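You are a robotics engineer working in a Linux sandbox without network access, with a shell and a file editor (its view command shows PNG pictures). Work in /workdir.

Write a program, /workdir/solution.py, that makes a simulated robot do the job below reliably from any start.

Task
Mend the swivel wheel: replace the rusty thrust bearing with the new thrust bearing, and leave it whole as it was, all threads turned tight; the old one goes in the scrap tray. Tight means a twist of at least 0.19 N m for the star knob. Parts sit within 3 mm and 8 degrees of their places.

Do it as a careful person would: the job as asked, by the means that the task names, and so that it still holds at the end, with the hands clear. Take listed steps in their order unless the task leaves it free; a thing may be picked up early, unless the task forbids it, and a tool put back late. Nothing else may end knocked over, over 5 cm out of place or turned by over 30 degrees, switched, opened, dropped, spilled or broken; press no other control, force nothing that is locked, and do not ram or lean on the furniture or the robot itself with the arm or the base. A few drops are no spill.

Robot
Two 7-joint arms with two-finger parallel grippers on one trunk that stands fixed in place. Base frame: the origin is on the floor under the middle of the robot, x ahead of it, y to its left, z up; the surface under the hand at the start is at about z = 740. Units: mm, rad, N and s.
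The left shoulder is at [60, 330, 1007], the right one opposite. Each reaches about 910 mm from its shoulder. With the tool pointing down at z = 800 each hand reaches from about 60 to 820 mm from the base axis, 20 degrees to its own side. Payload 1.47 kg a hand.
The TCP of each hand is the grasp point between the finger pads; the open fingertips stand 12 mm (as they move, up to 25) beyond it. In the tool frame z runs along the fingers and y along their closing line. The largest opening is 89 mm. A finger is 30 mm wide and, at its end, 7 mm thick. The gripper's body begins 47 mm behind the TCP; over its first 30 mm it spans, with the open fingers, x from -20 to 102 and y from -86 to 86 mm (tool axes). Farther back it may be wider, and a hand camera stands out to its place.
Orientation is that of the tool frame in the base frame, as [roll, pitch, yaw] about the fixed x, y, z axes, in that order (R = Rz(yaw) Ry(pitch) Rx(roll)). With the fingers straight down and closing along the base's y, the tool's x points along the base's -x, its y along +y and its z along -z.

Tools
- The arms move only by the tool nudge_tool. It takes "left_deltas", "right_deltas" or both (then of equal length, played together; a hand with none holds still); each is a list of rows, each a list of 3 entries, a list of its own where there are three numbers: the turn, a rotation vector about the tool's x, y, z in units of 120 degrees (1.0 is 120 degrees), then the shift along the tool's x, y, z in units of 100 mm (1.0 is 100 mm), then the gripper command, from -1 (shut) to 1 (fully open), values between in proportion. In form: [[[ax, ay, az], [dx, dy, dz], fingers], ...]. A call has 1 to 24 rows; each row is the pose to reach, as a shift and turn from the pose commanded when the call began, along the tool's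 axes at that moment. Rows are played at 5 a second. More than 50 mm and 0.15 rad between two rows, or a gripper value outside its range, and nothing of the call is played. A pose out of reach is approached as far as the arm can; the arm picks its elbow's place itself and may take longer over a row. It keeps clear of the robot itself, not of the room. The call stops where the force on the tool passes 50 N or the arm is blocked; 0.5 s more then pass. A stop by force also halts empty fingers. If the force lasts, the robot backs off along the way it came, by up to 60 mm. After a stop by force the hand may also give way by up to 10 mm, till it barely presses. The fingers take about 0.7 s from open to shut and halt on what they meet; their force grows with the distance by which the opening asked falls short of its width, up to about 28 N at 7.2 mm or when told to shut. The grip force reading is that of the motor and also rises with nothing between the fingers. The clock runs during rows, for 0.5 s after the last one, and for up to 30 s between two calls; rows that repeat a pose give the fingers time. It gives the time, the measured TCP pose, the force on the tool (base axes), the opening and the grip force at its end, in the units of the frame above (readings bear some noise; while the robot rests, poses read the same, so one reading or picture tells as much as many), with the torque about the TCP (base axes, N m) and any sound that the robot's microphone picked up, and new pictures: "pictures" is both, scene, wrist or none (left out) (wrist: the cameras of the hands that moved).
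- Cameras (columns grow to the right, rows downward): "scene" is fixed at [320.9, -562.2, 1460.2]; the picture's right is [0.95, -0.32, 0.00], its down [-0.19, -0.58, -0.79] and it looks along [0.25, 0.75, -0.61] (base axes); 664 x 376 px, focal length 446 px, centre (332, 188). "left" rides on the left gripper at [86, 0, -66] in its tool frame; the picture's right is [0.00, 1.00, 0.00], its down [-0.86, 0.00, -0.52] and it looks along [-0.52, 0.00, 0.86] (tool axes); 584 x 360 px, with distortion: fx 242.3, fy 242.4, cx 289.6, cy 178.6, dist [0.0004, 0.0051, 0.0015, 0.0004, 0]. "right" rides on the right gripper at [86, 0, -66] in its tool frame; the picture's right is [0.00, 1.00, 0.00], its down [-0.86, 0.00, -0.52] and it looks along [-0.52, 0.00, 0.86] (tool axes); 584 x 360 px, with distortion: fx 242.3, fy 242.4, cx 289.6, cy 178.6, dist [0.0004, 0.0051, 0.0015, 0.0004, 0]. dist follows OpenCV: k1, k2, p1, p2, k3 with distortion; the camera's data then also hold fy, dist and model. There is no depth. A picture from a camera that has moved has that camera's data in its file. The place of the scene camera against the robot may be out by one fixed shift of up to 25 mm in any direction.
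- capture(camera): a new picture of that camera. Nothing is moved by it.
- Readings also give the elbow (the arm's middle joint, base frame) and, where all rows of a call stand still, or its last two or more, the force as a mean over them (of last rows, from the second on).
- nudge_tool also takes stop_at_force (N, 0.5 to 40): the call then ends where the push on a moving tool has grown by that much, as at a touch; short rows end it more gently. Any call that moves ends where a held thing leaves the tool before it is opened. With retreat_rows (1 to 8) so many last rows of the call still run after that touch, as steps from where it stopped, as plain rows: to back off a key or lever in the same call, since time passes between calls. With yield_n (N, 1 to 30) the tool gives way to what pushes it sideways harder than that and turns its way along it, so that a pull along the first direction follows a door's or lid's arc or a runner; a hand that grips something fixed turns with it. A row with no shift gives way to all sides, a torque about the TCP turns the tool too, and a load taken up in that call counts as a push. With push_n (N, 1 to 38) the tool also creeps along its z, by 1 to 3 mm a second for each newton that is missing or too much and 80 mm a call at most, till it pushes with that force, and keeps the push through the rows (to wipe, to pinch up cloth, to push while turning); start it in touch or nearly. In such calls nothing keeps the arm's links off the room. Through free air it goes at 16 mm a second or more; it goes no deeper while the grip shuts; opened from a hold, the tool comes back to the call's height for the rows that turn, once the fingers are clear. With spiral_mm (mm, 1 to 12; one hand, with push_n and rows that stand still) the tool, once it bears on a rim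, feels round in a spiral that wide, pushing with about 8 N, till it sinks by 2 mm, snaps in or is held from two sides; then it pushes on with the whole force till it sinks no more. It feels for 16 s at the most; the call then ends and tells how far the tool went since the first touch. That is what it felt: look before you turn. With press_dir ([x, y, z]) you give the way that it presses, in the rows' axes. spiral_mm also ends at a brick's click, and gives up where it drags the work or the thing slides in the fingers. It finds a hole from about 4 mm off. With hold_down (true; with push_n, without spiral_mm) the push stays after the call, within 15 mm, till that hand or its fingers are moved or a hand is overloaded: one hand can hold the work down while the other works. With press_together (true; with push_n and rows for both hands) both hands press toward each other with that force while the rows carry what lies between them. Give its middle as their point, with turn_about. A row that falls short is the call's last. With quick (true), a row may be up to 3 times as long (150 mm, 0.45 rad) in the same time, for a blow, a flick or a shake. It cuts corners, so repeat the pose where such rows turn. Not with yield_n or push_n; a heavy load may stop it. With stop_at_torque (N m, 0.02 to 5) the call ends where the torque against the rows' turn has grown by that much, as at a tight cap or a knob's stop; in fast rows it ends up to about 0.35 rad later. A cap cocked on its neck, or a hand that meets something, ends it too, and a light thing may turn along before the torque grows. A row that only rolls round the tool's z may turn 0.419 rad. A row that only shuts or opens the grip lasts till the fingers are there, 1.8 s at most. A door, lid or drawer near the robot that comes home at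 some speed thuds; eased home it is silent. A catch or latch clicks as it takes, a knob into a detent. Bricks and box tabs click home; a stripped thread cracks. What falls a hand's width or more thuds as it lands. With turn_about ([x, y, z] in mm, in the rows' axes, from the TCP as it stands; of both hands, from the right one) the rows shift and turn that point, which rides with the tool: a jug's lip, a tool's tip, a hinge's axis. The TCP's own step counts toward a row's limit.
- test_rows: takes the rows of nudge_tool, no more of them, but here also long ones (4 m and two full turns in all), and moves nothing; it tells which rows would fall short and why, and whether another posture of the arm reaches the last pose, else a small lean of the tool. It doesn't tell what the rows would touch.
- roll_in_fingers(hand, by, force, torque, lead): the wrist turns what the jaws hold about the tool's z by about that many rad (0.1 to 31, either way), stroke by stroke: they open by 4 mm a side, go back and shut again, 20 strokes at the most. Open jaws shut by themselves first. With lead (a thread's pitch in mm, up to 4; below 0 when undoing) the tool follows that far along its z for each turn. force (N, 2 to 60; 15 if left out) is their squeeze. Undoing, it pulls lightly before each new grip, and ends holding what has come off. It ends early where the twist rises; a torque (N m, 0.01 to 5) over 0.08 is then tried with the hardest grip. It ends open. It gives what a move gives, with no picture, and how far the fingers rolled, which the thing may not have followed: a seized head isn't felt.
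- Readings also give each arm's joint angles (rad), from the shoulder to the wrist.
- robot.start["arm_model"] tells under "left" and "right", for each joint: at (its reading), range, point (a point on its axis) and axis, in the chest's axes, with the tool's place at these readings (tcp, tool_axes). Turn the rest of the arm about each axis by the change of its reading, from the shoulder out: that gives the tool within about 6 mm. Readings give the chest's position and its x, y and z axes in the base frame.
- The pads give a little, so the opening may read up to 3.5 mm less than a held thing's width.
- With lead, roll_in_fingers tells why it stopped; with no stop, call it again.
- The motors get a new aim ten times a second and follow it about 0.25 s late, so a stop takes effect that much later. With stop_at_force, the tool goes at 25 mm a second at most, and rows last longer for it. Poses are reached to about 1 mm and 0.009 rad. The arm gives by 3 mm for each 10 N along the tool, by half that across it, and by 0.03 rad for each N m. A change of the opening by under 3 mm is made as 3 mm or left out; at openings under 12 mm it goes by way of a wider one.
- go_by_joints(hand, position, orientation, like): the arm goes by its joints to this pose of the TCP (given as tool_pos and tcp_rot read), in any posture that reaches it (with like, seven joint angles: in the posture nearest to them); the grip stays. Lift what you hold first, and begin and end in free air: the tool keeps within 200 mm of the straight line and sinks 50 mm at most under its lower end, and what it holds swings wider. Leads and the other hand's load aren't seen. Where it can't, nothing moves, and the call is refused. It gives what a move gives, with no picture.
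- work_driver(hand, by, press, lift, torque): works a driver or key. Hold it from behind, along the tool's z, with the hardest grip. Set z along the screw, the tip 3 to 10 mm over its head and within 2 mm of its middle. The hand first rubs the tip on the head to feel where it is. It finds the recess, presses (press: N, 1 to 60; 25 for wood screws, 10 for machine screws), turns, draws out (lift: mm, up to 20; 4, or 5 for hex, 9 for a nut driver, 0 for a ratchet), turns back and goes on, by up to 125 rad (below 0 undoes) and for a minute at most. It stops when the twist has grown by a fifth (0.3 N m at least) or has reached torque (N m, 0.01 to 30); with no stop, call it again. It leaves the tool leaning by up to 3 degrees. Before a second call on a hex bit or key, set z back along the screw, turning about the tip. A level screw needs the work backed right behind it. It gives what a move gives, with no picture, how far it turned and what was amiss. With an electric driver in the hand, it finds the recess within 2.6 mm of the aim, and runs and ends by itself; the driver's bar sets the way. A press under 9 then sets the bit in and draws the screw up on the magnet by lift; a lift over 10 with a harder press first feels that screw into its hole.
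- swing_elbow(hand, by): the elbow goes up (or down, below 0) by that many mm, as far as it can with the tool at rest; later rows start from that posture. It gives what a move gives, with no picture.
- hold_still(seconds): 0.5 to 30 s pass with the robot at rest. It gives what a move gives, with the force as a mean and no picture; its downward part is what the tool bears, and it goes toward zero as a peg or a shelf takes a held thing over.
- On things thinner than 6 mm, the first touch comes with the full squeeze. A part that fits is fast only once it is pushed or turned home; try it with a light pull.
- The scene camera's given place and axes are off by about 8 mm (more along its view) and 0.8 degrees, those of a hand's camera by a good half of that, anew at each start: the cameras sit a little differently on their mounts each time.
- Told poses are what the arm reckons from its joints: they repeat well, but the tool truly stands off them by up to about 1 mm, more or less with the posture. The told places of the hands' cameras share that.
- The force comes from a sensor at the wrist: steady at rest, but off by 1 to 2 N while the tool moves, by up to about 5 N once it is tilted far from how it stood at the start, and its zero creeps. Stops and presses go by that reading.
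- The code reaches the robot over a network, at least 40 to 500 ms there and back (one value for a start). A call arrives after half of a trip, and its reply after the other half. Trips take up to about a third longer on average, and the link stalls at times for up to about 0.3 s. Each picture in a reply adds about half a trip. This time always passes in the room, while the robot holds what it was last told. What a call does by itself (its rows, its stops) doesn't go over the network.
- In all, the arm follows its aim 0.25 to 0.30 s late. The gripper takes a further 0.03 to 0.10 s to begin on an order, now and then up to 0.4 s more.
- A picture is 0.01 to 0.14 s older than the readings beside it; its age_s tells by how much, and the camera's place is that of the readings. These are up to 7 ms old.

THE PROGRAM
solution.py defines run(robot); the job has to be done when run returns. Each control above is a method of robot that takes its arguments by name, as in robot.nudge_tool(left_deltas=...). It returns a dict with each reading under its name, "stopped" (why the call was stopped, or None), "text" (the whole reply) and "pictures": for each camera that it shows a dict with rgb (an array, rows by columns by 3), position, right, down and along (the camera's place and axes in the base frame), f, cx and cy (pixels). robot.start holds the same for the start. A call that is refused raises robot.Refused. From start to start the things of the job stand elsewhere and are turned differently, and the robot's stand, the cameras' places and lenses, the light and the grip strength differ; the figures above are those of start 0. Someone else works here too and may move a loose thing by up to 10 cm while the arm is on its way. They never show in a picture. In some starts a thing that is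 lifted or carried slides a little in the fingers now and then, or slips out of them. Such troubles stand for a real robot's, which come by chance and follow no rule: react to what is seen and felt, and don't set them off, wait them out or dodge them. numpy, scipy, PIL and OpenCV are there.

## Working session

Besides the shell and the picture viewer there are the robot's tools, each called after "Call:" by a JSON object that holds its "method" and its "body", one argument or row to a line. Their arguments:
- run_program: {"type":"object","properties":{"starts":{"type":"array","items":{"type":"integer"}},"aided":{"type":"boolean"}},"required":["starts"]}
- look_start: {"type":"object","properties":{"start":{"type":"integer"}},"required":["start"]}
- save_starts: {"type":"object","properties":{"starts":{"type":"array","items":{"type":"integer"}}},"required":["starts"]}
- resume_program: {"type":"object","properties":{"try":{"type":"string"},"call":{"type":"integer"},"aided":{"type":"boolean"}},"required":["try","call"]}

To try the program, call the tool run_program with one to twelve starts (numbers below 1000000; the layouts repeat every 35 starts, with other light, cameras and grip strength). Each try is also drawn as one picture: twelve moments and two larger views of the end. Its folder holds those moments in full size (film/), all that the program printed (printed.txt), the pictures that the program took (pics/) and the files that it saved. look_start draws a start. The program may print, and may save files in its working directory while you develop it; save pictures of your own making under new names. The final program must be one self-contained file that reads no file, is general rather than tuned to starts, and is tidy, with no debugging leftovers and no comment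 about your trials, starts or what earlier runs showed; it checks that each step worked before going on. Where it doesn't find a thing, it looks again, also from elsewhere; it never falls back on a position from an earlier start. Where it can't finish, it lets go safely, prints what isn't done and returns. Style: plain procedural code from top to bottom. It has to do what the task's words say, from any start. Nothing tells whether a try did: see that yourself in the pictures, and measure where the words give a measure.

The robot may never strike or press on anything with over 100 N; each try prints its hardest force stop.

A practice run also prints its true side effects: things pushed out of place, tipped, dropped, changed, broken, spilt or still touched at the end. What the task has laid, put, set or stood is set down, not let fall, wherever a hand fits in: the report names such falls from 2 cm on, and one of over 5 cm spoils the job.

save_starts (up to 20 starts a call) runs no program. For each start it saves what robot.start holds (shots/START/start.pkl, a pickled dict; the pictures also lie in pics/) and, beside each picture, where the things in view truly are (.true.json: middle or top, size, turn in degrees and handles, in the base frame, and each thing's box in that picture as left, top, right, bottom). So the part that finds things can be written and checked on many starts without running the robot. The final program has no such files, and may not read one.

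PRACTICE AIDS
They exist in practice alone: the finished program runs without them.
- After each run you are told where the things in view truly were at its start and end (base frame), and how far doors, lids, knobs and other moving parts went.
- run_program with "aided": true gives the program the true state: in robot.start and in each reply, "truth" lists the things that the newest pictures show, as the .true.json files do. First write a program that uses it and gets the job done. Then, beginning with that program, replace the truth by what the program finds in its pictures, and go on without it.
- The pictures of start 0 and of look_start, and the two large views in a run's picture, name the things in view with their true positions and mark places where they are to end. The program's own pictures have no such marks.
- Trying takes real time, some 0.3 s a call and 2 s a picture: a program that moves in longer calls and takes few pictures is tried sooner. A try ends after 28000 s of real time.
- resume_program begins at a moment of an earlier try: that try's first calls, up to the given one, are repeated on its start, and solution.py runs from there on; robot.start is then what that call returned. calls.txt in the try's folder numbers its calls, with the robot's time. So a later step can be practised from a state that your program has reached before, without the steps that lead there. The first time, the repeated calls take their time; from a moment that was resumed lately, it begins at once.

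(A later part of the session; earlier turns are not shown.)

```bash
cd /workdir && sed -n 1,520p main.py
```

```text
"""Mend the swivel wheel: swap its rusty thrust bearing for the new one.

The hand cameras are first set right against the robot's own fingers. Parts are then found by laying
their outlines on the pictures' edges, and are moved one at a time; each move is checked by eye.
Lengths are in mm. A pose is a pair (rotation, origin). A hand's stance is (x, y, z, yaw, lean).
"""
import cv2
import numpy as np
from scipy.spatial.transform import Rotation

UP = np.array([0.0, 0.0, 1.0])
RAISE = np.array([0.0, 0.0, 1.0, 0.0, 0.0])
UNTURNED = np.eye(3)
SIDES = {"left": 1, "right": -1}

# Heights above the fork's plate.
TABLE, BOARD, STEM_TOP = -125.0, -113.0, 79.0
SEATS = {"rusty bearing": 0.0, "new bearing": 0.0, "bracket": 12.0, "collar": 54.0, "knob": 67.0}

UPPER_ARM, FOREARM, FOREARM_CRANK, WRIST_OFFSET, HAND_LENGTH = 297.7, 351.2, 0.22, 76.0, 247.0
ROUGH_TABLE_HEIGHT = 740.0
THREAD_PITCH = 1.75
TIGHT = 0.3
LEANS = (0.0, 0.15, -0.15, 0.3, -0.3, 0.45, -0.45, 0.6, -0.6, -0.78, -0.95)
YAWS = np.radians(np.arange(0, 360, 15))

# How a loose thing is sought round a spot: the shifts to try, and the freedom of the fit.
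NEARBY = np.stack(np.meshgrid(np.arange(-16, 16.1, 2), np.arange(-16, 16.1, 2), [0]), -1).reshape(-1, 3)
LYING, PROPPED = [4, 4, 1.2, 0.005, 0.005, 0.15], [4, 4, 6, 0.25, 0.25, 0.15]

# The plan of the table, as a grid.
CELL = 2.0
GRID = np.stack(np.meshgrid(np.arange(100, 1000, CELL), np.arange(-700, 700, CELL), indexing="ij"), -1)

# What is known while the job runs: the last readings, the working hand and its load, the pose of the fork
# ("stack"), each thing's pose ("places") and the spot where it was last seen or lost ("traces").
job = {}


class Mishap(Exception):
    """A step went wrong, and may be tried again."""


class OutOfReach(Mishap):
    """The arm didn't get to where it was sent, though nothing was in its way."""


class Slip(Mishap):
    """The load got away from the fingers."""


class Stuck(Exception):
    """The job can't go on."""


# ---------------------------------------------------------------- shapes


def unit(vectors):
    return vectors / np.maximum(np.linalg.norm(vectors, axis=-1, keepdims=True), 1e-9)


def turn(axis, angle=1.0):
    return Rotation.from_rotvec(np.asarray(axis, float) * angle).as_matrix()


def turn_onto(source, target):
    """The least rotation that brings one direction onto another."""
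    axis = np.cross(source, target)
    if np.linalg.norm(axis) < 1e-6:
        axis = np.cross(source, [0.0, 1.0, 1e-3])
    return turn(unit(axis), np.arccos(np.clip(unit(source) @ unit(target), -1, 1)))


def wrap(angle):
    return (angle + np.pi) % (2 * np.pi) - np.pi


def heading(vector):
    return np.arctan2(vector[1], vector[0])


def lattice(xs, ys, zs):
    return np.stack(np.meshgrid(xs, ys, zs, indexing="ij"), -1).reshape(-1, 3).astype(float)


def placed(points, pose):
    return points @ pose[0].T + pose[1]


def chained(outer, inner):
    return outer[0] @ inner[0], placed(inner[1], outer)


def inverse(pose):
    return pose[0].T, -pose[1] @ pose[0]


def solid_edges(levels, hollow, smooth):
    """Sample the edges of a pile of outlines: point, direction, both faces' normals, and sharpness."""
    ahead = np.roll(levels, -1, axis=1)
    normals = unit(np.cross(ahead - levels + np.roll(ahead - levels, -1, axis=0),
                            np.roll(levels + ahead, -1, axis=0) - levels - ahead))
    above, below = normals.copy(), np.roll(normals, 1, axis=0)
    if not hollow:
        above[-1], below[0] = UP, -UP
    lines = [(levels[i, j], ahead[i, j], above[i, j], below[i, j], True)
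             for i in range(len(levels)) for j in range(levels.shape[1])]
    lines += [(levels[i, j], levels[i + 1, j], normals[i, j], normals[i, j - 1], not smooth)
              for i in range(len(levels) - 1) for j in range(levels.shape[1])]
    samples = []
    for a, b, left, right, sharp in lines:
        count = max(1, round(np.linalg.norm(b - a) / 2.5))
        for share in (np.arange(count) + 0.5) / count:
            samples.append([*(a + share * (b - a)), *unit(b - a), *left, *right, sharp and left @ right < 0.5])
    return np.array(samples)


def round_solid(profile, hole=0.0, lobes=0.0):
    """A solid of revolution from (radius, height) pairs; lobes gives it five bulges."""
    angles = np.linspace(0, 2 * np.pi, 60 if lobes else 40, endpoint=False)
    rings = list(profile) + ([(hole, profile[-1][1]), (hole, profile[0][1])] if hole else [])
    reach = np.array(rings)[:, :1] + lobes * np.cos(5 * angles)
    levels = np.stack([reach * np.cos(angles), reach * np.sin(angles), np.array(rings)[:, 1:] + 0 * reach], -1)
    return {"corners": levels[:len(profile)].reshape(-1, 3), "edges": solid_edges(levels, bool(hole), True),
            "profile": np.array(profile), "hole": hole, "lobes": lobes}


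def box_solid(xs, ys, zs):
    (x0, x1), (y0, y1) = sorted(xs), sorted(ys)
    levels = np.array([[(x0, y0, z), (x1, y0, z), (x1, y1, z), (x0, y1, z)] for z in sorted(zs)], float)
    return {"corners": levels.reshape(-1, 3), "edges": solid_edges(levels, False, False)}


def inside(solids, points, margin):
    """Which points lie deeper than margin in any of the solids."""
    hit = np.zeros(points.shape[:-1], bool)
    x, y, z = points[..., 0], points[..., 1], points[..., 2]
    for solid in solids:
        low, high = solid["corners"].min(0) + margin, solid["corners"].max(0) - margin
        within = (z > low[2]) & (z < high[2])
        if "profile" in solid:
            radius = np.hypot(x, y)
            reach = np.interp(z, solid["profile"][:, 1], solid["profile"][:, 0]) - margin
            if solid["lobes"]:
                reach = reach + solid["lobes"] * np.cos(5 * np.arctan2(y, x))
            hit |= within & (radius < reach) & (radius > (solid["hole"] + margin if solid["hole"] else -1))
        else:
            hit |= within & (x > low[0]) & (x < high[0]) & (y > low[1]) & (y < high[1])
    return hit


def shape(solids, colour, creases=False, **traits):
    """Join solids to one shape; creases says that its inner edges show in a picture."""
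    edges = [solid["edges"][~inside([other for other in solids if other is not solid], solid["edges"][:, :3], -0.1)]
             for solid in solids]
    hulls = [solid["corners"] for solid in solids]
    return {"solids": solids, "hulls": hulls, "corners": np.vstack(hulls), "edges": np.vstack(edges),
            "colour": colour, "creases": creases, **traits}


def ring(radius, hole, colour):
    """A ring with its edges at the middle of their chamfers."""
    return shape([round_solid([(radius, 0.6), (radius, 11.4)], hole=hole)], colour, creases=True,
                 middle=np.array([0, 0, 6.0]), rests=[(0, 0, -1), (1, 0, 0)], symmetry=0)


# rests lists the ways a thing can lie (its downward direction, upright first); symmetry 0 is round.
THINGS = {
    "rusty bearing": ring(19.7, 8.4, "rust"),
    "new bearing": ring(19.5, 8.7, "grey"),
    "collar": ring(14.75, 8.2, "grey"),
    "bracket": shape([round_solid([(14.8, 0), (14.8, 42)], hole=8.6), box_solid((-2.5, 2.5), (14, 40.1), (0.1, 35.5)),
                      box_solid((-27.5, 27.5), (40.1, 43.8), (0.3, 41.5))], "blue", middle=np.array([0, 14.5, 25.0]),
                     rests=[(0, 0, -1), (0, 0, 1), (0, 1, 0), (0.956, -0.294, 0), (-0.956, -0.294, 0)], symmetry=1),
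    "knob": shape([round_solid([(11.75, 0), (11.75, 12.75)]),
                   round_solid([(21.0, 12.75), (22.3, 14.25), (22.3, 22.4), (19.6, 25.7)], lobes=1.95)], "dark",
                  middle=np.array([0, 0, 19.0]), symmetry=5,
                  rests=[(0, 0, -1), (0, 0, 1)] + [(np.cos(angle), np.sin(angle), dip)
                                                   for angle in np.radians([0, 18, 36, 54]) for dip in (0, -0.84)]),
    "tray": shape([box_solid((-59, 59), (-59, 59), (0, 28))], "yellow",
                  middle=np.array([0, 0, 14.0]), rests=[(0, 0, -1)], symmetry=4),
}
TRAY_HULLS = [lattice((-60, 60), (-60, 60), (0, 4))] + [
    lattice(xs, ys, (0, 28)) for wall in ((-60, -57), (57, 60)) for xs, ys in ((wall, (-60, 60)), ((-60, 60), wall))]
# Round the stem: the board, the fork with its wheel and cradle, and the card that leans behind them.
BOARD_HULL = lattice((-110, 190), (-320, 320), (TABLE, BOARD))
FORK_HULL = lattice((-25, 25), (-53, 27), (BOARD, 0))
WHEEL_HULL = lattice((-18, 18), (-92, -53), (BOARD, -12))
CRADLE_HULL = lattice((-34, 34), (-103, 27), (BOARD, -57))
CARD_HULLS = [lattice((205 + 30 * step, 440), (-320, 320), (TABLE, TABLE + 45 * (step + 1))) for step in range(6)]
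FIXTURE_HULLS = [FORK_HULL, WHEEL_HULL, CRADLE_HULL] + CARD_HULLS
STEM_CORE = lattice((-2, 2), (-2, 2), (0, STEM_TOP))
STEM_HULL = round_solid([(8, 0), (8, 66), (6, STEM_TOP)])["corners"]


def tip_reach(opening):
    """How far the fingertips stand beyond the TCP."""
    return float(np.interp(opening, [0, 27, 36, 45, 53, 67, 89], [24.5, 24.8, 24.3, 23.6, 22.4, 19.4, 12.2]))


def finger_shape(opening):
    """Both fingers as the hand's camera sees them, in the tool frame."""
    tip, gap = tip_reach(opening) - 2.55, opening / 2 - 0.15 - 0.005 * opening
    fingers = shape([box_solid((-width, width), (side * (gap + inner), side * (gap + outer)), (tip - back, tip - front))
                     for side in (-1, 1) for width, inner, outer, front, back in
                     ((13.7, 0, 1.87, 0.3, 35.7), (15.1, 1.87, 7.2, 0, 50), (7.9, 6.2, 13.7, 9.7, 50))], "dark")
    edges = fingers["edges"]
    fingers["edges"] = edges[edges[:, 2] > tip - np.where(edges[:, 0] < 0, 38, 32)]
    return fingers


def gripper_hulls(opening):
    """The room that the hand needs, as boxes in the tool frame: five for the body, then the fingers."""
    tip, gap = tip_reach(opening), opening / 2
    body = [((-20, 20), (-62, 62), (-80, -47)), ((-32, 32), (-62, 62), (-115, -80)),
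            ((-62, -20), (-32, 32), (-118, -72)), ((-46, 46), (-62, 62), (-300, -115)),
            ((20, 104), (-26, 26), (-92, -47))]
    finger = [(15, 7.5, (tip - 40, tip)), (9, 14, (tip - 40, tip - 11)),
              (20, 28, (tip - 50, tip - 35)), (20, 42, (-80, tip - 48))]
    fingers = [((-width, width), (side * gap, side * (gap + thick)), heights)
               for side in (-1, 1) for width, thick, heights in finger]
    return [lattice(*box) for box in body + fingers]


def cloud(hulls):
    """Points all over the faces of boxes."""
    faces = []
    for hull in hulls:
        low, high = hull.min(0), hull.max(0)
        points = lattice(*(np.linspace(a, b, 2 + int((b - a) / 9)) for a, b in zip(low, high)))
        faces.append(points[(np.isclose(points, low) | np.isclose(points, high)).any(1)])
    return np.vstack(faces)


# ---------------------------------------------------------------- pictures


def step_up(values, low, high):
    return np.clip((values - low) / (high - low), 0, 1).astype(np.float32)


def blur(image, sigma):
    return cv2.GaussianBlur(image.astype(np.float32), (0, 0), sigma)


def told_camera(picture):
    axes = np.array([picture["right"], picture["down"], picture["along"]], float).T
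    return Rotation.from_matrix(axes).as_matrix(), np.array(picture["position"], float)


def make_view(picture, camera):
    """A picture with its camera's pose and its colour classes, judged against the wood round about."""
    rgb = blur(picture["rgb"], 0.7)
    logs = np.log(blur(rgb, 0.7) + 6)
    light, cool, red = logs.mean(2), logs[..., 2] - logs[..., 0], logs[..., 0] - logs[..., 1]
    wood = (cool < -0.25) & (cool > -1.2) & (light > np.percentile(light, 30))
    if wood.mean() < 0.05:
        wood = light > np.median(light)
    light, cool, red = (values - np.median(values[wood]) for values in (light, cool, red))
    wood = (np.abs(cool) < 0.2) & (np.abs(red) < 0.12) & (light > -1.2)
    cooler = cool - blur(cool * wood, 20) / (blur(wood, 20) + 0.05)
    blue = step_up(cool, 0.85, 1.2)
    colours = {"wood": wood.astype(np.float32), "blue": blue,
               "dark": step_up(-light, 0.5, 1.2) * (1 - blue),
               "grey": step_up(cooler, 0.08, 0.25) * (1 - blue) * step_up(light, -1.4, -1.0),
               "rust": step_up(red, 0.25, 0.45),
               "yellow": step_up(-cool - red, 0.55, 0.9) * step_up(-red, -0.4, -0.25)}
    contrasts = {**colours, "blue": 2 * cool, "dark": 1.5 * (np.minimum(cool, 0.6) - light)}
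    return {"rgb": rgb, "colours": colours, "contrasts": contrasts, "camera": camera,
            "free": np.ones(wood.shape, np.float32),
            "focal": np.array([picture["f"], picture.get("fy", picture["f"])]),
            "centre": np.array([picture["cx"], picture["cy"]]) - 0.5,
            "dist": np.array(picture.get("dist", np.zeros(5)), float)}


def project(view, points):
    local = (points - view["camera"][1]) @ view["camera"][0]
    straight = local[..., :2] / np.maximum(local[..., 2:], 1.0)
    x, y = np.clip(straight[..., 0], -2, 2), np.clip(straight[..., 1], -2, 2)
    k1, k2, p1, p2, k3 = view["dist"]
    r2 = x * x + y * y
    radial = r2 * (k1 + r2 * (k2 + r2 * k3))
    bend = np.stack([x * radial + 2 * p1 * x * y + p2 * (r2 + 2 * x * x),
                     y * radial + p1 * (r2 + 2 * y * y) + 2 * p2 * x * y], -1)
    return (straight + bend) * view["focal"] + view["centre"]


def sample(image, pixels):
    if not pixels.size:
        return np.zeros(pixels.shape[:-1] + image.shape[2:])
    grid = np.ascontiguousarray(pixels.reshape(len(pixels), -1, 2), np.float32)
    return cv2.remap(image, grid, None, cv2.INTER_LINEAR).reshape(pixels.shape[:-1] + image.shape[2:])


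def before_camera(view, corners):
    """The corners of so much of a convex body as lies in front of the camera."""
    depth = (corners - view["camera"][1]) @ view["camera"][0][:, 2] - 15
    front, back = depth > 0, depth <= 0
    share = depth[front, None] / (depth[front, None] - depth[back])
    cuts = corners[front, None] + share[..., None] * (corners[back] - corners[front, None])
    return np.vstack([corners[front], cuts.reshape(-1, 3)])


def masked(view, hulls, pose):
    """The view without what these convex bodies cover."""
    cover = np.zeros(view["free"].shape, np.uint8)
    for hull in hulls:
        pixels = project(view, before_camera(view, placed(hull, pose)))
        if len(pixels):
            cv2.fillConvexPoly(cover, cv2.convexHull(np.round(pixels).astype(np.int32)), 1)
    return {**view, "free": view["free"] * (1 - cv2.dilate(cover, np.ones((5, 5), np.uint8)))}


def visible_edges(view, model, pose):
    """The model's edge points that the camera sees, thinned where they crowd, with their pixels and outward normals."""
    edges = model["edges"]
    sight = unit((view["camera"][1] - pose[1]) @ pose[0] - edges[:, :3])
    left, right = (edges[:, 6:9] * sight).sum(1) > 0, (edges[:, 9:12] * sight).sum(1) > 0
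    keep = (left != right) | (left & right & (edges[:, 12] > 0) & model["creases"])
    edges, sight = edges[keep], sight[keep]
    steps = np.arange(1.0, 70.0, 2.0)
    if not model["creases"]:
        steps = np.r_[steps, -steps]
    edges = edges[~inside(model["solids"], edges[:, None, :3] + steps[:, None] * sight[:, None], 0.3).any(1)]
    spacing = 1.8 * view["focal"][0] / max(np.linalg.norm(pose[1] - view["camera"][1]), 50)
    squares = np.round(project(view, placed(edges[:, :3], pose)) / spacing) @ [1, 1e4]
    edges = edges[np.unique(squares, return_index=True)[1]]
    points = placed(edges[:, :3], pose)
    pixels = project(view, points)
    normals = unit(project(view, points + edges[:, 3:6] @ pose[0].T) - pixels)[:, ::-1] * [1, -1]
    outward = project(view, points + (edges[:, 6:9] + edges[:, 9:12]) @ pose[0].T) - pixels
    return points, pixels, normals * np.where((normals * outward).sum(1) < 0, -1, 1)[:, None]


def find_edges(view, model, pixels, normals, span):
    """Look along each normal for the picture's edge: its offset in pixels, and how clear it is."""
    offsets = np.arange(-span - 1.0, span + 1.01, 0.5)
    line = pixels[:, None] + offsets[:, None] * normals[:, None]
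    side = normals[:, None, ::-1] * [1, -1]
    tone = (sample(view["rgb"], line) + sample(view["rgb"], line + side) + sample(view["rgb"], line - side)) / 3
    slope = np.linalg.norm(tone[:, 2:] - tone[:, :-2], axis=2) / (tone.mean(axis=(1, 2))[:, None] + 25)
    line, offsets = line[:, 1:-1], offsets[1:-1]
    worth = slope * np.exp(-0.5 * (offsets / span) ** 2) * sample(view["free"], line)
    if not model["creases"]:
        contrast, across = view["contrasts"][model["colour"]], 2.5 * normals[:, None]
        worth *= step_up(sample(contrast, line - across) - sample(contrast, line + across), 0, 0.5)
    worth = worth[:, 1:-1] * (slope[:, 1:-1] >= slope[:, :-2]) * (slope[:, 1:-1] >= slope[:, 2:])
    rows, best = np.arange(len(pixels)), worth.argmax(1) + 1
    before, peak, after = slope[rows, best - 1], slope[rows, best], slope[rows, best + 1]
    shift = np.clip(0.5 * (before - after) / np.minimum(before - 2 * peak + after, -1e-6), -0.5, 0.5)
    return offsets[best] + 0.5 * shift, step_up(worth.max(1), 0.02, 0.12)


def fit(sights, pose, freedom, pivot=None):
    """Move a pose till the models' edges lie on the pictures' edges; sights pairs views with models.

    freedom holds the shifts along, and turns about, the three axes that are to be expected.
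    Returns the pose and the share of the edges that were found.
    """
    (rotation, origin), moved, share = pose, np.zeros(6), 0.0
    for span in (5, 4, 3, 2, 2):
        about = origin + rotation @ sights[0][1]["middle"] if pivot is None else pivot
        slopes, gaps, weights, count = [], [], [], 0
        for view, model in sights:
            points, pixels, normals = visible_edges(view, model, (rotation, origin))
            free = sample(view["free"], pixels) > 0.99
            count += max(free.sum(), 0.5 * len(free))
            points, pixels, normals = points[free], pixels[free], normals[free]
            gap, weight = find_edges(view, model, pixels, normals, span)
            pull = np.stack([((project(view, points + 0.1 * axis) - pixels) * normals).sum(1) / 0.1
                             for axis in UNTURNED], 1)
            slopes.append(np.c_[pull, np.cross(points - about, pull)] * freedom)
            gaps.append(gap)
            weights.append(weight)
        slopes, gaps, weights = np.vstack(slopes), np.concatenate(gaps), np.concatenate(weights)
        change = np.zeros(6)
        for scale in np.geomspace(span, max(0.6, span / 4), 5):
            robust = 0.4 * weights / (1 + ((gaps - slopes @ change) / scale) ** 2) ** 2
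            change = np.linalg.solve((slopes.T * robust) @ slopes + np.eye(6), slopes.T @ (robust * gaps) - moved)
        moved += change
        spin = turn((change * freedom)[3:])
        rotation, origin = spin @ rotation, about + spin @ (origin - about) + (change * freedom)[:3]
        share = float(np.sum(weights * np.exp(-0.5 * ((gaps - slopes @ change) / 0.8) ** 2)) / max(count, 1))
    return (rotation, origin), share


def likeness(view, model, pose, shifts):
    """How well the picture shows the model's outline and colour, for each shift of the pose."""
    points, _, normals = visible_edges(view, model, pose)
    stride = 1 + len(points) // 90
    pixels, across = project(view, points[::stride] + shifts[:, None]), 2.2 * normals[::stride]
    inner, outer = sample(view["rgb"], pixels - across), sample(view["rgb"], pixels + across)
    edge = step_up(np.linalg.norm(inner - outer, axis=2) / ((inner + outer).mean(2) / 2 + 25), 0.05, 0.4)
    contrast = view["contrasts"][model["colour"]]
    parting = np.clip(sample(contrast, pixels - across) - sample(contrast, pixels + across), -1, 1)
    return ((edge + parting) * sample(view["free"], pixels)).mean(1)


def seek(views, model, poses, shifts, freedom):
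    """Try each pose at each shift, refine the likeliest, and return the best fit."""
    tried = []
    for rotation, origin in poses:
        scores = sum(likeness(view, model, (rotation, origin), shifts) for view in views)
        tried.append((scores.max(), (rotation, origin + shifts[scores.argmax()])))
    tried.sort(key=lambda entry: -entry[0])
    sights = [(view, model) for view in views]
    return max((fit(sights, pose, freedom) for _, pose in tried[:8]), key=lambda entry: entry[1])


def spins(model, upright=True):
    """The turns about the vertical that give a thing another look."""
    period = 360 / model["symmetry"] if model["symmetry"] and upright else 1 if upright else 360
    return [turn(UP, np.radians(angle)) for angle in np.arange(0, period, 9)]


def resting(model, rotation, spot, level):
    """The pose of a thing that lies on this level with its middle over the spot."""
    origin = np.append(spot[:2], 0.0) - rotation @ model["middle"]
    origin[2] = level - (model["corners"] @ rotation[2]).min()
    return rotation, origin


def depth_within(hull, spot):
    """How far a spot lies within the ground plan of a box that stands round the stem."""
    flat = placed(spot, inverse(job["stack"]))[:2]
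    return min(*(flat - hull.min(0)[:2]), *(hull.max(0)[:2] - flat))


def levels_at(name, spot):
    """The heights at which a thing may lie near this spot: in the tray, on the fork, the table or the board."""
    if name != "tray" and in_tray(spot):
        return [job["places"]["tray"][1][2] + 4]
    if depth_within(FORK_HULL, spot) > 0:
        return [job["stack"][1][2]]
    depth = depth_within(BOARD_HULL, spot)
    return [job["stack"][1][2] + level for level, likely in ((TABLE, depth < 20), (BOARD, depth > -20)) if likely]


def in_tray(spot):
    return "tray" in job["places"] and np.abs(placed(spot, inverse(job["places"]["tray"]))[:2]).max() < 54


def uncluttered(view, name, level):
    """The view without the other parts, and without the fixtures that stand higher than this level."""
    higher = [hull for hull in [STEM_HULL] + FIXTURE_HULLS if job["stack"][1][2] + hull[:, 2].max() > level + 1]
    view = masked(view, higher, job["stack"])
    for other, pose in job["places"].items():
        if other not in (name, "tray"):
            view = masked(view, THINGS[other]["hulls"], pose)
    return view


def sightings(view, name):
    """Spots within reach where a patch of the thing's colour and size lies, the clearest first."""
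    model = THINGS[name]
    radius = np.ptp(model["corners"][:, 0]) / 2 / CELL
    level = job["stack"][1][2] + (TABLE + BOARD) / 2
    view = uncluttered(view, name, level)
    points = np.dstack([GRID, np.full(GRID.shape[:2], level + model["middle"][2])])
    pixels = project(view, points)
    patch, wood = (blur(sample(view["colours"][colour] * view["free"], pixels), 0.5 * radius)
                   for colour in (model["colour"], "wood"))
    rim = [np.round(2.3 * radius * turn(UP, angle)[0, :2]).astype(int) for angle in YAWS[::2]]
    alike, bare = (np.array([np.roll(image, step, (0, 1)) for step in rim]) for image in (patch, wood))
    score = (patch - 0.6 * alike.max(0) - alike.mean(0)) * (0.3 + bare.mean(0))
    span = np.min([np.linalg.norm(GRID - shoulder[:2], axis=2) for shoulder in job["shoulders"].values()], axis=0)
    in_reach = (span < 780) & (GRID[..., 0] > 230)
    peaks = in_reach & (score > 0.06) & (score == cv2.dilate(score, np.ones((21, 21), np.uint8)))
    return points[peaks][np.argsort(-score[peaks])]


# ---------------------------------------------------------------- moving


def order(control, **arguments):
    try:
        job["now"] = getattr(job["robot"], control)(**arguments)
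    except job["robot"].Refused as refusal:
        raise Mishap(f"{control} was refused: {refusal}") from None
    return job["now"]["stopped"] or ""


def reading(name):
    return np.array(job["now"][f"{job['hand']}_{name}"], float)


def tool_pose():
    return Rotation.from_euler("xyz", reading("tcp_rot")).as_matrix(), reading("tool_pos")


def pose_of(stance):
    """At yaw 0 the camera is on the robot's side; a lean over 0 lowers the camera's side."""
    return turn(UP, stance[3]) @ turn([0, 1, 0], -stance[4]) @ np.diag([-1.0, 1.0, -1.0]), np.array(stance[:3])


def bearing_from_shoulder(hand, stance):
    return heading(stance[:3] - job["shoulders"][hand])


def present_stance():
    """The stance of the working hand, with its yaw counted as the wrist is wound."""
    axes, position = tool_pose()
    wound = bearing_from_shoulder(job["hand"], position) + np.pi + SIDES[job["hand"]] * reading("joint angles")[6]
    yaw = wound + wrap(np.arctan2(-axes[0, 1], axes[1, 1]) - wound)
    return np.r_[position, yaw, np.arctan2(-axes[2, 0], -axes[2, 2])]


def unwound(target):
    """The same stance, with the yaw that the wrist gets to without passing the end of its roll."""
    yaw, line = present_stance()[3], bearing_from_shoulder(job["hand"], target)
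    change = wrap(target[3] - yaw)
    return np.r_[target[:3], yaw + change if abs(change) < 0.2 else line + (target[3] - line) % (2 * np.pi), target[4]]


def is_alike(stance, other, shift, angle):
    return np.abs(stance - other)[:3].max() < shift and np.abs(wrap((stance - other)[3:])).max() < angle


def arm_posture(hand, stance):
```

```bash
cd /workdir && sed -n 520,980p main.py
```

```text
def arm_posture(hand, stance):
    """With the elbow up: the span from shoulder to wrist, and the wrist's bend, which flips over below 0."""
    along = pose_of(stance)[0][:, 2]
    forearm = reach = stance[:3] - HAND_LENGTH * along - job["shoulders"][hand]
    for _ in range(3):
        arm = reach - WRIST_OFFSET * unit(forearm - (forearm @ along) * along)
        span, outward = np.linalg.norm(arm), unit(arm * [1, 1, 0])
        at_wrist = np.arccos(np.clip((FOREARM ** 2 + span ** 2 - UPPER_ARM ** 2) / (2 * FOREARM * span), -1, 1))
        slope = np.arcsin(arm[2] / span) - at_wrist - FOREARM_CRANK
        forearm = np.cos(slope) * outward + np.sin(slope) * UP
    return span, along @ (np.sin(slope) * outward - np.cos(slope) * UP)


def strain(hand, stance):
    """How awkward a stance is for the arm; endless where it is out of reach."""
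    span, bend = arm_posture(hand, stance)
    slack = min(UPPER_ARM + FOREARM - span, span - 240)
    roll = abs(wrap(stance[3] - bearing_from_shoulder(hand, stance)))
    missed = any(arm == hand and is_alike(stance, other, 50, 0.3) for arm, other in job["missed stances"])
    if slack < 0 or bend < 0.15 or roll < 0.2 or stance[0] < 230 or missed:
        return np.inf
    return 0.15 * max(0, 30 - slack) + 12 * max(0, 0.4 - bend) + 4 * max(0, 0.6 - roll)


def play(rows, **options):
    """Play (turn, shift) rows with the working hand, and notice a load that has got away."""
    grip = float(np.clip(job["openings"][job["hand"]] / 44.5 - 1, -1, 1))
    rows = [[(np.array(spin) / np.radians(120)).tolist(), (np.array(shift) / 100).tolist(), grip]
            for spin, shift in rows]
    stopped = order("nudge_tool", **{job["hand"] + "_deltas": rows}, **options)
    name = job["held"]
    if name and ("held thing" in stopped or reading("grip_width") < job["least width"]):
        job["held"], job["traces"][name] = None, placed(THINGS[name]["middle"], chained(tool_pose(), job["hold"]))
        raise Slip(f"the {name} slipped out of the fingers")
    return stopped


def stand_still(**options):
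    return play([((0, 0, 0), (0, 0, 0))], **options)


def set_opening(opening):
    job["openings"][job["hand"]] = opening
    stand_still()


def move(target, step=30.0, touch=None, aim=None):
    """Go straight to a stance, maybe on the way to an aim. With touch, stop at that force, and tell whether it came."""
    target = unwound(target)
    for _ in range(8):
        (axes, here), start = tool_pose(), present_stance()
        count = int(max(np.linalg.norm((target - start)[:3]) / step, np.abs(target - start)[3:].sum() / 0.12)) + 1
        poses = [pose_of(start + (target - start) * row / count) for row in range(1, min(count, 24) + 1)]
        rows = [(Rotation.from_matrix(axes.T @ way).as_rotvec(), (origin - here) @ axes) for way, origin in poses]
        stopped = play(rows, **({"stop_at_force": touch} if touch else {}))
        if stopped and touch:
            return True
        if stopped:
            raise Mishap(f"the hand was stopped: {stopped}")
        if count <= 24 and is_alike(target, present_stance(), 6, 0.08):
            return False
        if is_alike(start, present_stance(), 4, 0.04):
            break
    if not is_contorted():
        job["missed stances"].append((job["hand"], target if aim is None else aim))
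    raise OutOfReach("the arm doesn't reach that far")


def height_map(margin, skip=None):
    """The height of whatever is known to stand on the table, widened by a margin."""
    bodies = [placed(hull, job["stack"]) for hull in [BOARD_HULL, STEM_CORE] + FIXTURE_HULLS]
    for name, pose in job["places"].items():
        if name != skip:
            bodies += [placed(hull, pose) for hull in (TRAY_HULLS if name == "tray" else THINGS[name]["hulls"])]
    heights = np.full(GRID.shape[:2], job["stack"][1][2] + TABLE, np.float32)
    for body in sorted(bodies, key=lambda body: body[:, 2].max()):
        cv2.fillConvexPoly(heights, cv2.convexHull(np.stack(cells(body)[::-1], 1)), float(body[:, 2].max()))
    size = 2 * round(margin / CELL) + 1
    return cv2.dilate(heights, cv2.getStructuringElement(cv2.MORPH_ELLIPSE, (size, size)))


def cells(points):
    index = np.clip(np.round((points[:, :2] - GRID[0, 0]) / CELL), 0, np.array(GRID.shape[:2]) - 1).astype(np.int32)
    return index[:, 0], index[:, 1]


def rise(heights, points):
    """How far these points must go up to be clear of the height map."""
    return float((heights[cells(points)] - points[:, 2]).max())


def hand_cloud():
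    """The working hand with its load, as points in the tool frame."""
    points = cloud(gripper_hulls(float(reading("grip_width"))))
    if job["held"]:
        points = np.vstack([points, placed(cloud(THINGS[job["held"]]["hulls"]), job["hold"])])
    return points


def is_near(target):
    miss = np.abs(unwound(target) - present_stance())
    return miss[:3].max() < 8 and miss[3:].max() < 0.15


def easy_lean(stance):
    """The lean nearest to this stance's that neither stretches the arm nor flips the wrist."""
    for change in sorted(np.linspace(-0.9, 0.9, 37), key=abs):
        span, bend = arm_posture(job["hand"], np.r_[stance[:4], stance[4] + change])
        if span < UPPER_ARM + FOREARM - 12 and bend > 0.15 and -1.1 < stance[4] + change < 0.75:
            return stance[4] + change
    return stance[4]


def follow_route(target):
    """Go straight up, over all that is in the way like a taut string, and straight down."""
    heights, points = np.maximum(height_map(14), job["stack"][1][2] + TABLE + 30), hand_cloud()
    path = np.linspace(present_stance(), unwound(target), 30)
    direct = path[:, 2].copy()
    for _ in range(2):
        path[1:-1, 4] = [easy_lean(stance) for stance in path[1:-1]]
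        clear = [stance[2] + 11 + rise(heights, placed(points, pose_of(stance))) for stance in path]
        path[:, 2] = np.maximum(direct, [max(clear[max(0, index - 1):index + 2]) for index in range(len(path))])
    if path[0, 2] > direct[0] + 2:
        move(path[0], aim=target)
    while len(path) > 1:
        cuts = [np.linspace(path[0], path[end], end + 1) - path[:end + 1] for end in range(1, len(path))]
        path = path[max(len(cut) - 1 for cut in cuts if cut[:, 2].min() > -3 and np.abs(cut[:, 4]).max() < 0.08):]
        move(path[0], aim=target)
    if path[0, 2] > direct[-1]:
        move(target)


def is_contorted():
    swing, _, swivel, _, twist, bend, _ = reading("joint angles")
    return abs(swing) > 2.2 or abs(swivel) > 1.8 or abs(twist) > 2.1 or bend < 0


def travel(target):
    """Go to a stance; an arm that has wound itself up is first set right in free air."""
    if is_contorted():
        rest = rest_stance(job["hand"])
        try:
            follow_route(np.r_[rest[:3], present_stance()[3:]])
        except OutOfReach:
            move(np.r_[present_stance()[:2], rest[2] - 70, present_stance()[3:]])
        raise_elbow(rest)
    if is_near(target):
        move(target)
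        return
    _, tilt, swivel, elbow, *_ = reading("joint angles")
    if abs(swivel) > 1 and tilt > 0 and elbow < 1.9:
        order("swing_elbow", hand=job["hand"], by=200)
    follow_route(target)


def lift_clear(least=40.0):
    """Rise straight up, gently, till the hand and its load are over what they were among."""
    start = present_stance()
    lift = max(least, 11 + rise(height_map(6), placed(hand_cloud(), pose_of(start))))
    return not move(start + RAISE * lift, step=5, touch=10)


def raise_elbow(stance):
    """Go to a stance in free air by the joints, so that the elbow is up and the shoulder far from its ends."""
    rotation, origin = pose_of(stance)
    try:
        order("go_by_joints", hand=job["hand"], position=origin.tolist(),
              orientation=Rotation.from_matrix(rotation).as_euler("xyz").tolist(),
              like=[0.5, -0.6, 0.0, 1.9, 0.0, 1.3, float(reading("joint angles")[6])])
    except Mishap as mishap:
        print(f"The elbow stays as it is: {mishap}.")
    move(stance)


def rest_stance(hand):
    return np.array([300.0, 400.0 * SIDES[hand], 1150.0, 0.8 * SIDES[hand], 0.0])


def use(hand):
    """Go on with this hand; the other one waits out of the way."""
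    if hand != job["hand"]:
        (travel if job["stack"] else move)(rest_stance(job["hand"]))
        job["hand"] = hand
        if hand in job["mounts"]:
            raise_elbow(rest_stance(hand))
    if hand not in job["mounts"]:
        calibrate()


# ---------------------------------------------------------------- looking


def snapshot():
    stand_still(pictures="wrist")
    return job["now"]["pictures"][job["hand"]]


def calibrate():
    """Find where the hand's camera truly sits, from the outline of the fingers over the table."""
    side = SIDES[job["hand"]]
    for x, y, yaw in ((340, 160, 0.2), (300, 60, 0.5), (380, 260, 1.0)):
        raise_elbow(np.array([x, side * y, 1100, side * yaw, -0.6]))
        sights = []
        for opening in (46, 89):
            set_opening(opening)
            picture = snapshot()
            told = chained(inverse(tool_pose()), told_camera(picture))
            sights.append((make_view(picture, told), finger_shape(float(reading("grip_width")))))
        shifts = lattice(*[np.arange(-15, 15.1, 1.25)] * 3)
        scores = sum(likeness(view, fingers, (UNTURNED, np.zeros(3)), shifts) for view, fingers in sights)
        pose, share = max((fit(sights, (UNTURNED, shift), [5, 5, 5, 0.008, 0.008, 0.008], told[1])
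                           for shift in shifts[np.argsort(-scores)[:6]]), key=lambda entry: entry[1])
        if share > 0.6:
            job["mounts"][job["hand"]] = chained(inverse(pose), told)
            return
    raise Mishap("the fingers aren't clear in the hand's camera")


def look(knocked=False):
    """A view from the working hand, less what its fingers and its load hide."""
    picture = snapshot()
    view = make_view(picture, chained(tool_pose(), job["mounts"][job["hand"]]))
    view = masked(view, gripper_hulls(float(reading("grip_width")))[5:], tool_pose())
    if job["held"]:
        measure_hold(view, knocked)
        view = masked(view, THINGS[job["held"]]["hulls"], chained(tool_pose(), job["hold"]))
    return view


def look_at(point, nearest=180.0, unlike=None):
    """A view of a point from as near as the arms and the room allow, and from another side than the view unlike."""
    use(job["hand"])
    heights, points, options = height_map(14), hand_cloud(), []
    axes, eye = job["mounts"][job["hand"]]
    for hand in [job["hand"]] if job["held"] or unlike else SIDES:
        for distance, yaw, lean in lattice(nearest + np.array([0, 60, 140]), YAWS, (0, 0.3, -0.3, -0.6)):
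            stance = np.r_[point - pose_of([0, 0, 0, yaw, lean])[0] @ (eye + distance * axes[:, 2]), yaw, lean]
            sight_line = np.linspace(placed(eye, pose_of(stance)), point, 20)[:-3]
            if unlike and unit(sight_line[0] - point) @ unit(unlike["camera"][1] - point) > 0.83:
                continue
            cost = strain(hand, stance) + distance / 10 + 6 * abs(lean) + effort(hand, stance)
            if cost < np.inf and rise(heights, placed(points, pose_of(stance))) < -11:
                options.append((cost + 40 * (rise(heights, sight_line) > 0), hand, stance))
    if not options:
        return None
    _, hand, stance = min(options, key=lambda option: option[0])
    try:
        use(hand)
        travel(stance)
    except OutOfReach:
        return None
    return look()


def effort(hand, stance):
    return abs(unwound(stance)[3] - present_stance()[3]) if hand == job["hand"] else 25.0


def measure_hold(view, knocked):
    """Bring up to date how the load sits in the fingers: unless knocked, it has likely only slid down, if at all."""
    name = job["held"]
    model, level = THINGS[name], pose_of([0, 0, 0, 0, present_stance()[4]])
    view = {**view, "camera": chained(level, job["mounts"][job["hand"]])}
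    if name != "knob":
        view["free"] = np.ones_like(view["free"])
    hold = chained(level, job["hold"])
    middle = placed(model["middle"], hold)
    turned = [hold[0] @ spin for spin in (spins(model) if name == "knob" else [UNTURNED])]
    aside, tipped, fits = np.arange(-8, 8.1), np.arange(-0.9, 0.91, 0.1), [(0.25, hold)]
    heights = np.arange(-14, 8.1 if knocked else 2.1)
    cases = (0, [0], [0], 0.2, 0.002), (0.2, [0], aside, 2, 0.002), (0.28, tipped, aside, 2, 0.1)
    for doubt, tilts, sideways, give, tip in cases:
        poses = [centred(model, turn([0, 1, 0], tilt) @ way, middle) for tilt in tilts for way in turned]
        freedom = [give, 0.5, 3, 0.003, tip, 0.2 if name == "knob" else 0.01]
        pose, share = seek([view], model, poses, lattice(sideways, [0], heights), freedom)
        fits.append((share - doubt * (0.3 if knocked else 1), pose))
    job["hold"] = chained(inverse(level), max(fits, key=lambda entry: entry[0])[1])


def centred(model, rotation, middle):
    """The pose in the tool frame of a thing that the fingers have shut on."""
    across = model["corners"] @ rotation[1]
    origin = middle - rotation @ model["middle"]
    origin[1] = -(across.min() + across.max()) / 2
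    return rotation, origin


def on_stem(name):
    offset = job["places"][name][1] - job["stack"][1]
    return np.linalg.norm(offset[:2]) < 7 and -5 < offset[2] < STEM_TOP + 5


def colour_share(view, model, pose):
    """How much of a thing's patch in the picture has its colour."""
    patch = view["free"] - masked(view, model["hulls"], pose)["free"]
    return (view["colours"][model["colour"]] * patch).sum() / max(patch.sum(), 1)


def note(name, pose):
    """Remember a thing's pose; a ring is the same either way up."""
    model = THINGS[name]
    if not model["symmetry"] and pose[0][2, 2] < 0:
        pose = chained(pose, (np.diag([1.0, -1.0, -1.0]), 2 * model["middle"]))
    job["places"][name], job["traces"][name] = pose, placed(model["middle"], pose)


def accept(views, name, pose, share, least):
    """Note a thing's pose if its colour is there, and at least so much of its outline.

    Bare steel on the table may mirror what stands by it: there a clear outline does alone.
    """
    colour = np.mean([colour_share(view, THINGS[name], pose) for view in views])
    mirrors = THINGS[name]["colour"] == "grey" and pose[1][2] < job["stack"][1][2] - 20
    if not (share > least and colour > 0.22 and share + colour > least + 0.5 or mirrors and share > least + 0.18):
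        return False
    note(name, pose)
    return True


def see_on_stem(view, name):
    """Find a part on the stem: on its seat, unless it fits clearly better higher up or with the stem swayed."""
    model, (rotation, origin) = THINGS[name], job["stack"]
    if name != "knob":
        top = SEATS[name] + model["corners"][:, 2].max()
        view = masked(view, [np.maximum(STEM_HULL, [-np.inf, -np.inf, top])], job["stack"])
    poses = [(spin @ rotation, origin + SEATS[name] * UP) for spin in spins(model)]
    aside, higher, fits = np.arange(-4, 4.1), np.arange(0, STEM_TOP - SEATS[name] + 1), []
    for doubt, sway, heights, give in ((0, [0], [0], 0.3), (0.12, aside, [0], 0.3), (0.15, [0], higher, 1.2)):
        pose, share = seek([view], model, poses, lattice(sway, sway, heights), [0.8, 0.8, give, 0.01, 0.01, 0.15])
        fits.append((share - doubt, pose, share))
    _, pose, share = max(fits, key=lambda entry: entry[0])
    if name == "collar":
        # The bare top of the blue tube has the same outline.
        share -= 1.5 * colour_share(view, {**model, "colour": "blue"}, pose)
    return accept([view], name, pose, share, 0.42)


def see_unmoved(view, name):
    """Find a loose thing about where it was last, and lying the same way; if it hasn't moved, its outline will do."""
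    model, rotation, middle = THINGS[name], job["places"][name][0], job["traces"][name]
    down = min((rotation @ unit(np.array(rest, float)) for rest in model["rests"]), key=lambda way: way[2])
    ways = [turn_onto(down, -UP) @ rotation] + ([rotation] if down[2] > -0.98 else [])
    levels = levels_at(name, middle)
    view = uncluttered(view, name, levels[0])
    poses = [resting(model, way, middle, level) for way in ways for level in levels]
    pose, share = seek([view], model, poses, NEARBY, LYING)
    if share > 0.55 and np.linalg.norm(placed(model["middle"], pose) - middle) < 8:
        note(name, pose)
        return True
    return accept([view], name, pose, share, 0.22 if name == "tray" else 0.42)


def see_loose(views, name, spot):
    """Find a thing that lies any way near a spot; with two views it may also be propped against something."""
    model, levels = THINGS[name], levels_at(name, spot)
    views = [uncluttered(view, name, levels[0]) for view in views]
    poses = [resting(model, spin @ turn_onto(np.array(down, float), -UP), spot, level)
             for down in model["rests"] for spin in spins(model, down[2] in (-1, 1)) for level in levels]
    pose, share = seek(views, model, poses, NEARBY, LYING)
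    if len(views) == 1:
        return accept(views, name, pose, share, 0.28)
    tipped = [resting(model, turn(turn(UP, way)[:, 0], tilt) @ pose[0], placed(model["middle"], pose), level)
              for way in YAWS for tilt in (0.3, 0.6, 0.9) for level in levels]
    propped = seek(views, model, poses + tipped, NEARBY + UP, PROPPED) if share < 0.6 else (pose, share)
    return accept(views, name, *(propped if propped[1] > share + 0.12 else (pose, share)), 0.42)


def examine(name, spot):
    """Go near a spot and, if the thing seems to lie there, make sure from a second side."""
    nearest, trace = 280 if name == "tray" else 180, job["traces"].get(name)
    view = look_at(spot, nearest)
    if not view:
        return False
    spot = next((seen for seen in sightings(view, name) if np.linalg.norm(seen - spot) < 50), spot)
    if not see_loose([view], name, spot):
        return False
    second = look_at(job["traces"][name], nearest, unlike=view)
    if see_loose([view, second or view], name, job["traces"][name]):
        return True
    del job["places"][name]
    job["traces"][name] = trace
    return False


def surveys(name, attempt):
    """Views of the table from one side after another; till a thing was first seen, those of the start."""
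    if job["traces"].get(name) is None:
        yield from job["first views"]
    for offset in ((-160, 0), (0, 160), (0, -160), (100, 0), (-200, 250), (-200, -250), (120, 250), (120, -250)):
        view = look_at(placed(np.array([*offset, TABLE]), job["stack"]), 330 - 60 * attempt)
        if view:
            yield view
    picture = job["robot"].capture(camera="scene")["pictures"]["scene"]
    yield make_view(picture, told_camera(picture))


def search(view, name):
    return view is not None and any(examine(name, spot) for spot in sightings(view, name)[:2])


def search_stem(name):
    view = look_at(job["stack"][1] + (SEATS[name] + 25) * UP)
    return view is not None and see_on_stem(view, name)


def find(name):
    """Look for a thing where it was last, on the stem and the fork, and then all round."""
    job["places"].pop(name, None)
    trace, origin = job["traces"].get(name), job["stack"][1]
    for attempt in range(3):
        if trace is not None:
            is_part, near_stem = name in SEATS, np.linalg.norm((trace - origin)[:2]) < 60
            below = np.r_[trace[:2], origin[2] + TABLE + 15]
            if is_part and near_stem and search_stem(name):
                return
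            if search(look_at(below, 230 if is_part else 330), name) or not near_stem and examine(name, below):
                return
            if is_part and (examine(name, placed(np.array([0, -37, 6.0]), job["stack"])) or search_stem(name)):
                return
        if any(search(view, name) for view in surveys(name, attempt)):
            return
    raise Stuck(f"the {name} isn't to be seen")


def guess_stack(views):
    """The likeliest place for a dark knob over a blue tube over a rusty ring."""
    places = lattice(np.arange(250, 900, 5), np.arange(-500, 500, 5), [ROUGH_TABLE_HEIGHT - TABLE])
    votes = np.zeros(len(places))
    for view in views:
        facing = unit((view["camera"][1] - places) * [1, 1, 0])
        seen = [sample(blur(view["colours"][colour] * view["free"], 1.5),
                       project(view, places + radius * facing + height * UP).reshape(-1, 200, 2)).ravel()
                for colour, radius, height in (("dark", 0, 88), ("blue", 15, 26), ("rust", 19, 8))]
        votes += np.prod(np.array(seen) + 0.15, axis=0)
    return places[votes.argmax()]


def measure_stack(guess):
    """Fit the knob from three sides for the stem's place, and the bracket for the way it faces."""
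    knob, line = THINGS["knob"], bearing_from_shoulder(job["hand"], guess)
    side = SIDES[job["hand"]]
    move(np.r_[guess + [-45 * np.cos(line), -45 * np.sin(line), 160], line + 0.5 * side, 0])
    shifts = lattice(*[np.arange(-24, 24.1, 3)] * 2, np.arange(-24, 24.1, 8))
    freedom = [5, 5, 5, 0.003, 0.003, 0.2]
    pose, share = seek([look()], knob, [(spin, guess + SEATS["knob"] * UP) for spin in spins(knob)], shifts, freedom)
    if share < 0.4:
        return False
    views = []
    for angle in (0.5, 0.5 + np.pi / 2, 0.5 + np.pi):
        move(np.r_[pose[1] + 58 * UP, line + angle * side, 0])
        views.append(look())
        pose, share = fit([(view, knob) for view in views], pose, freedom)
    origin = pose[1] - SEATS["knob"] * UP
    collar_pose = UNTURNED, origin + SEATS["collar"] * UP
    views = [masked(masked(view, knob["hulls"], pose), THINGS["collar"]["hulls"], collar_pose) for view in views]
    bracket, seat = THINGS["bracket"], origin + SEATS["bracket"] * UP
    spin = max(spins(bracket),
               key=lambda way: sum(likeness(view, bracket, (way, seat), np.zeros((1, 3)))[0] for view in views))
    (rotation, _), bracket_share = fit([(view, bracket) for view in views], (spin, seat), [1, 1, 1, 0.003, 0.003, 0.2])
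    if share < 0.45 or bracket_share < 0.3:
        return False
```

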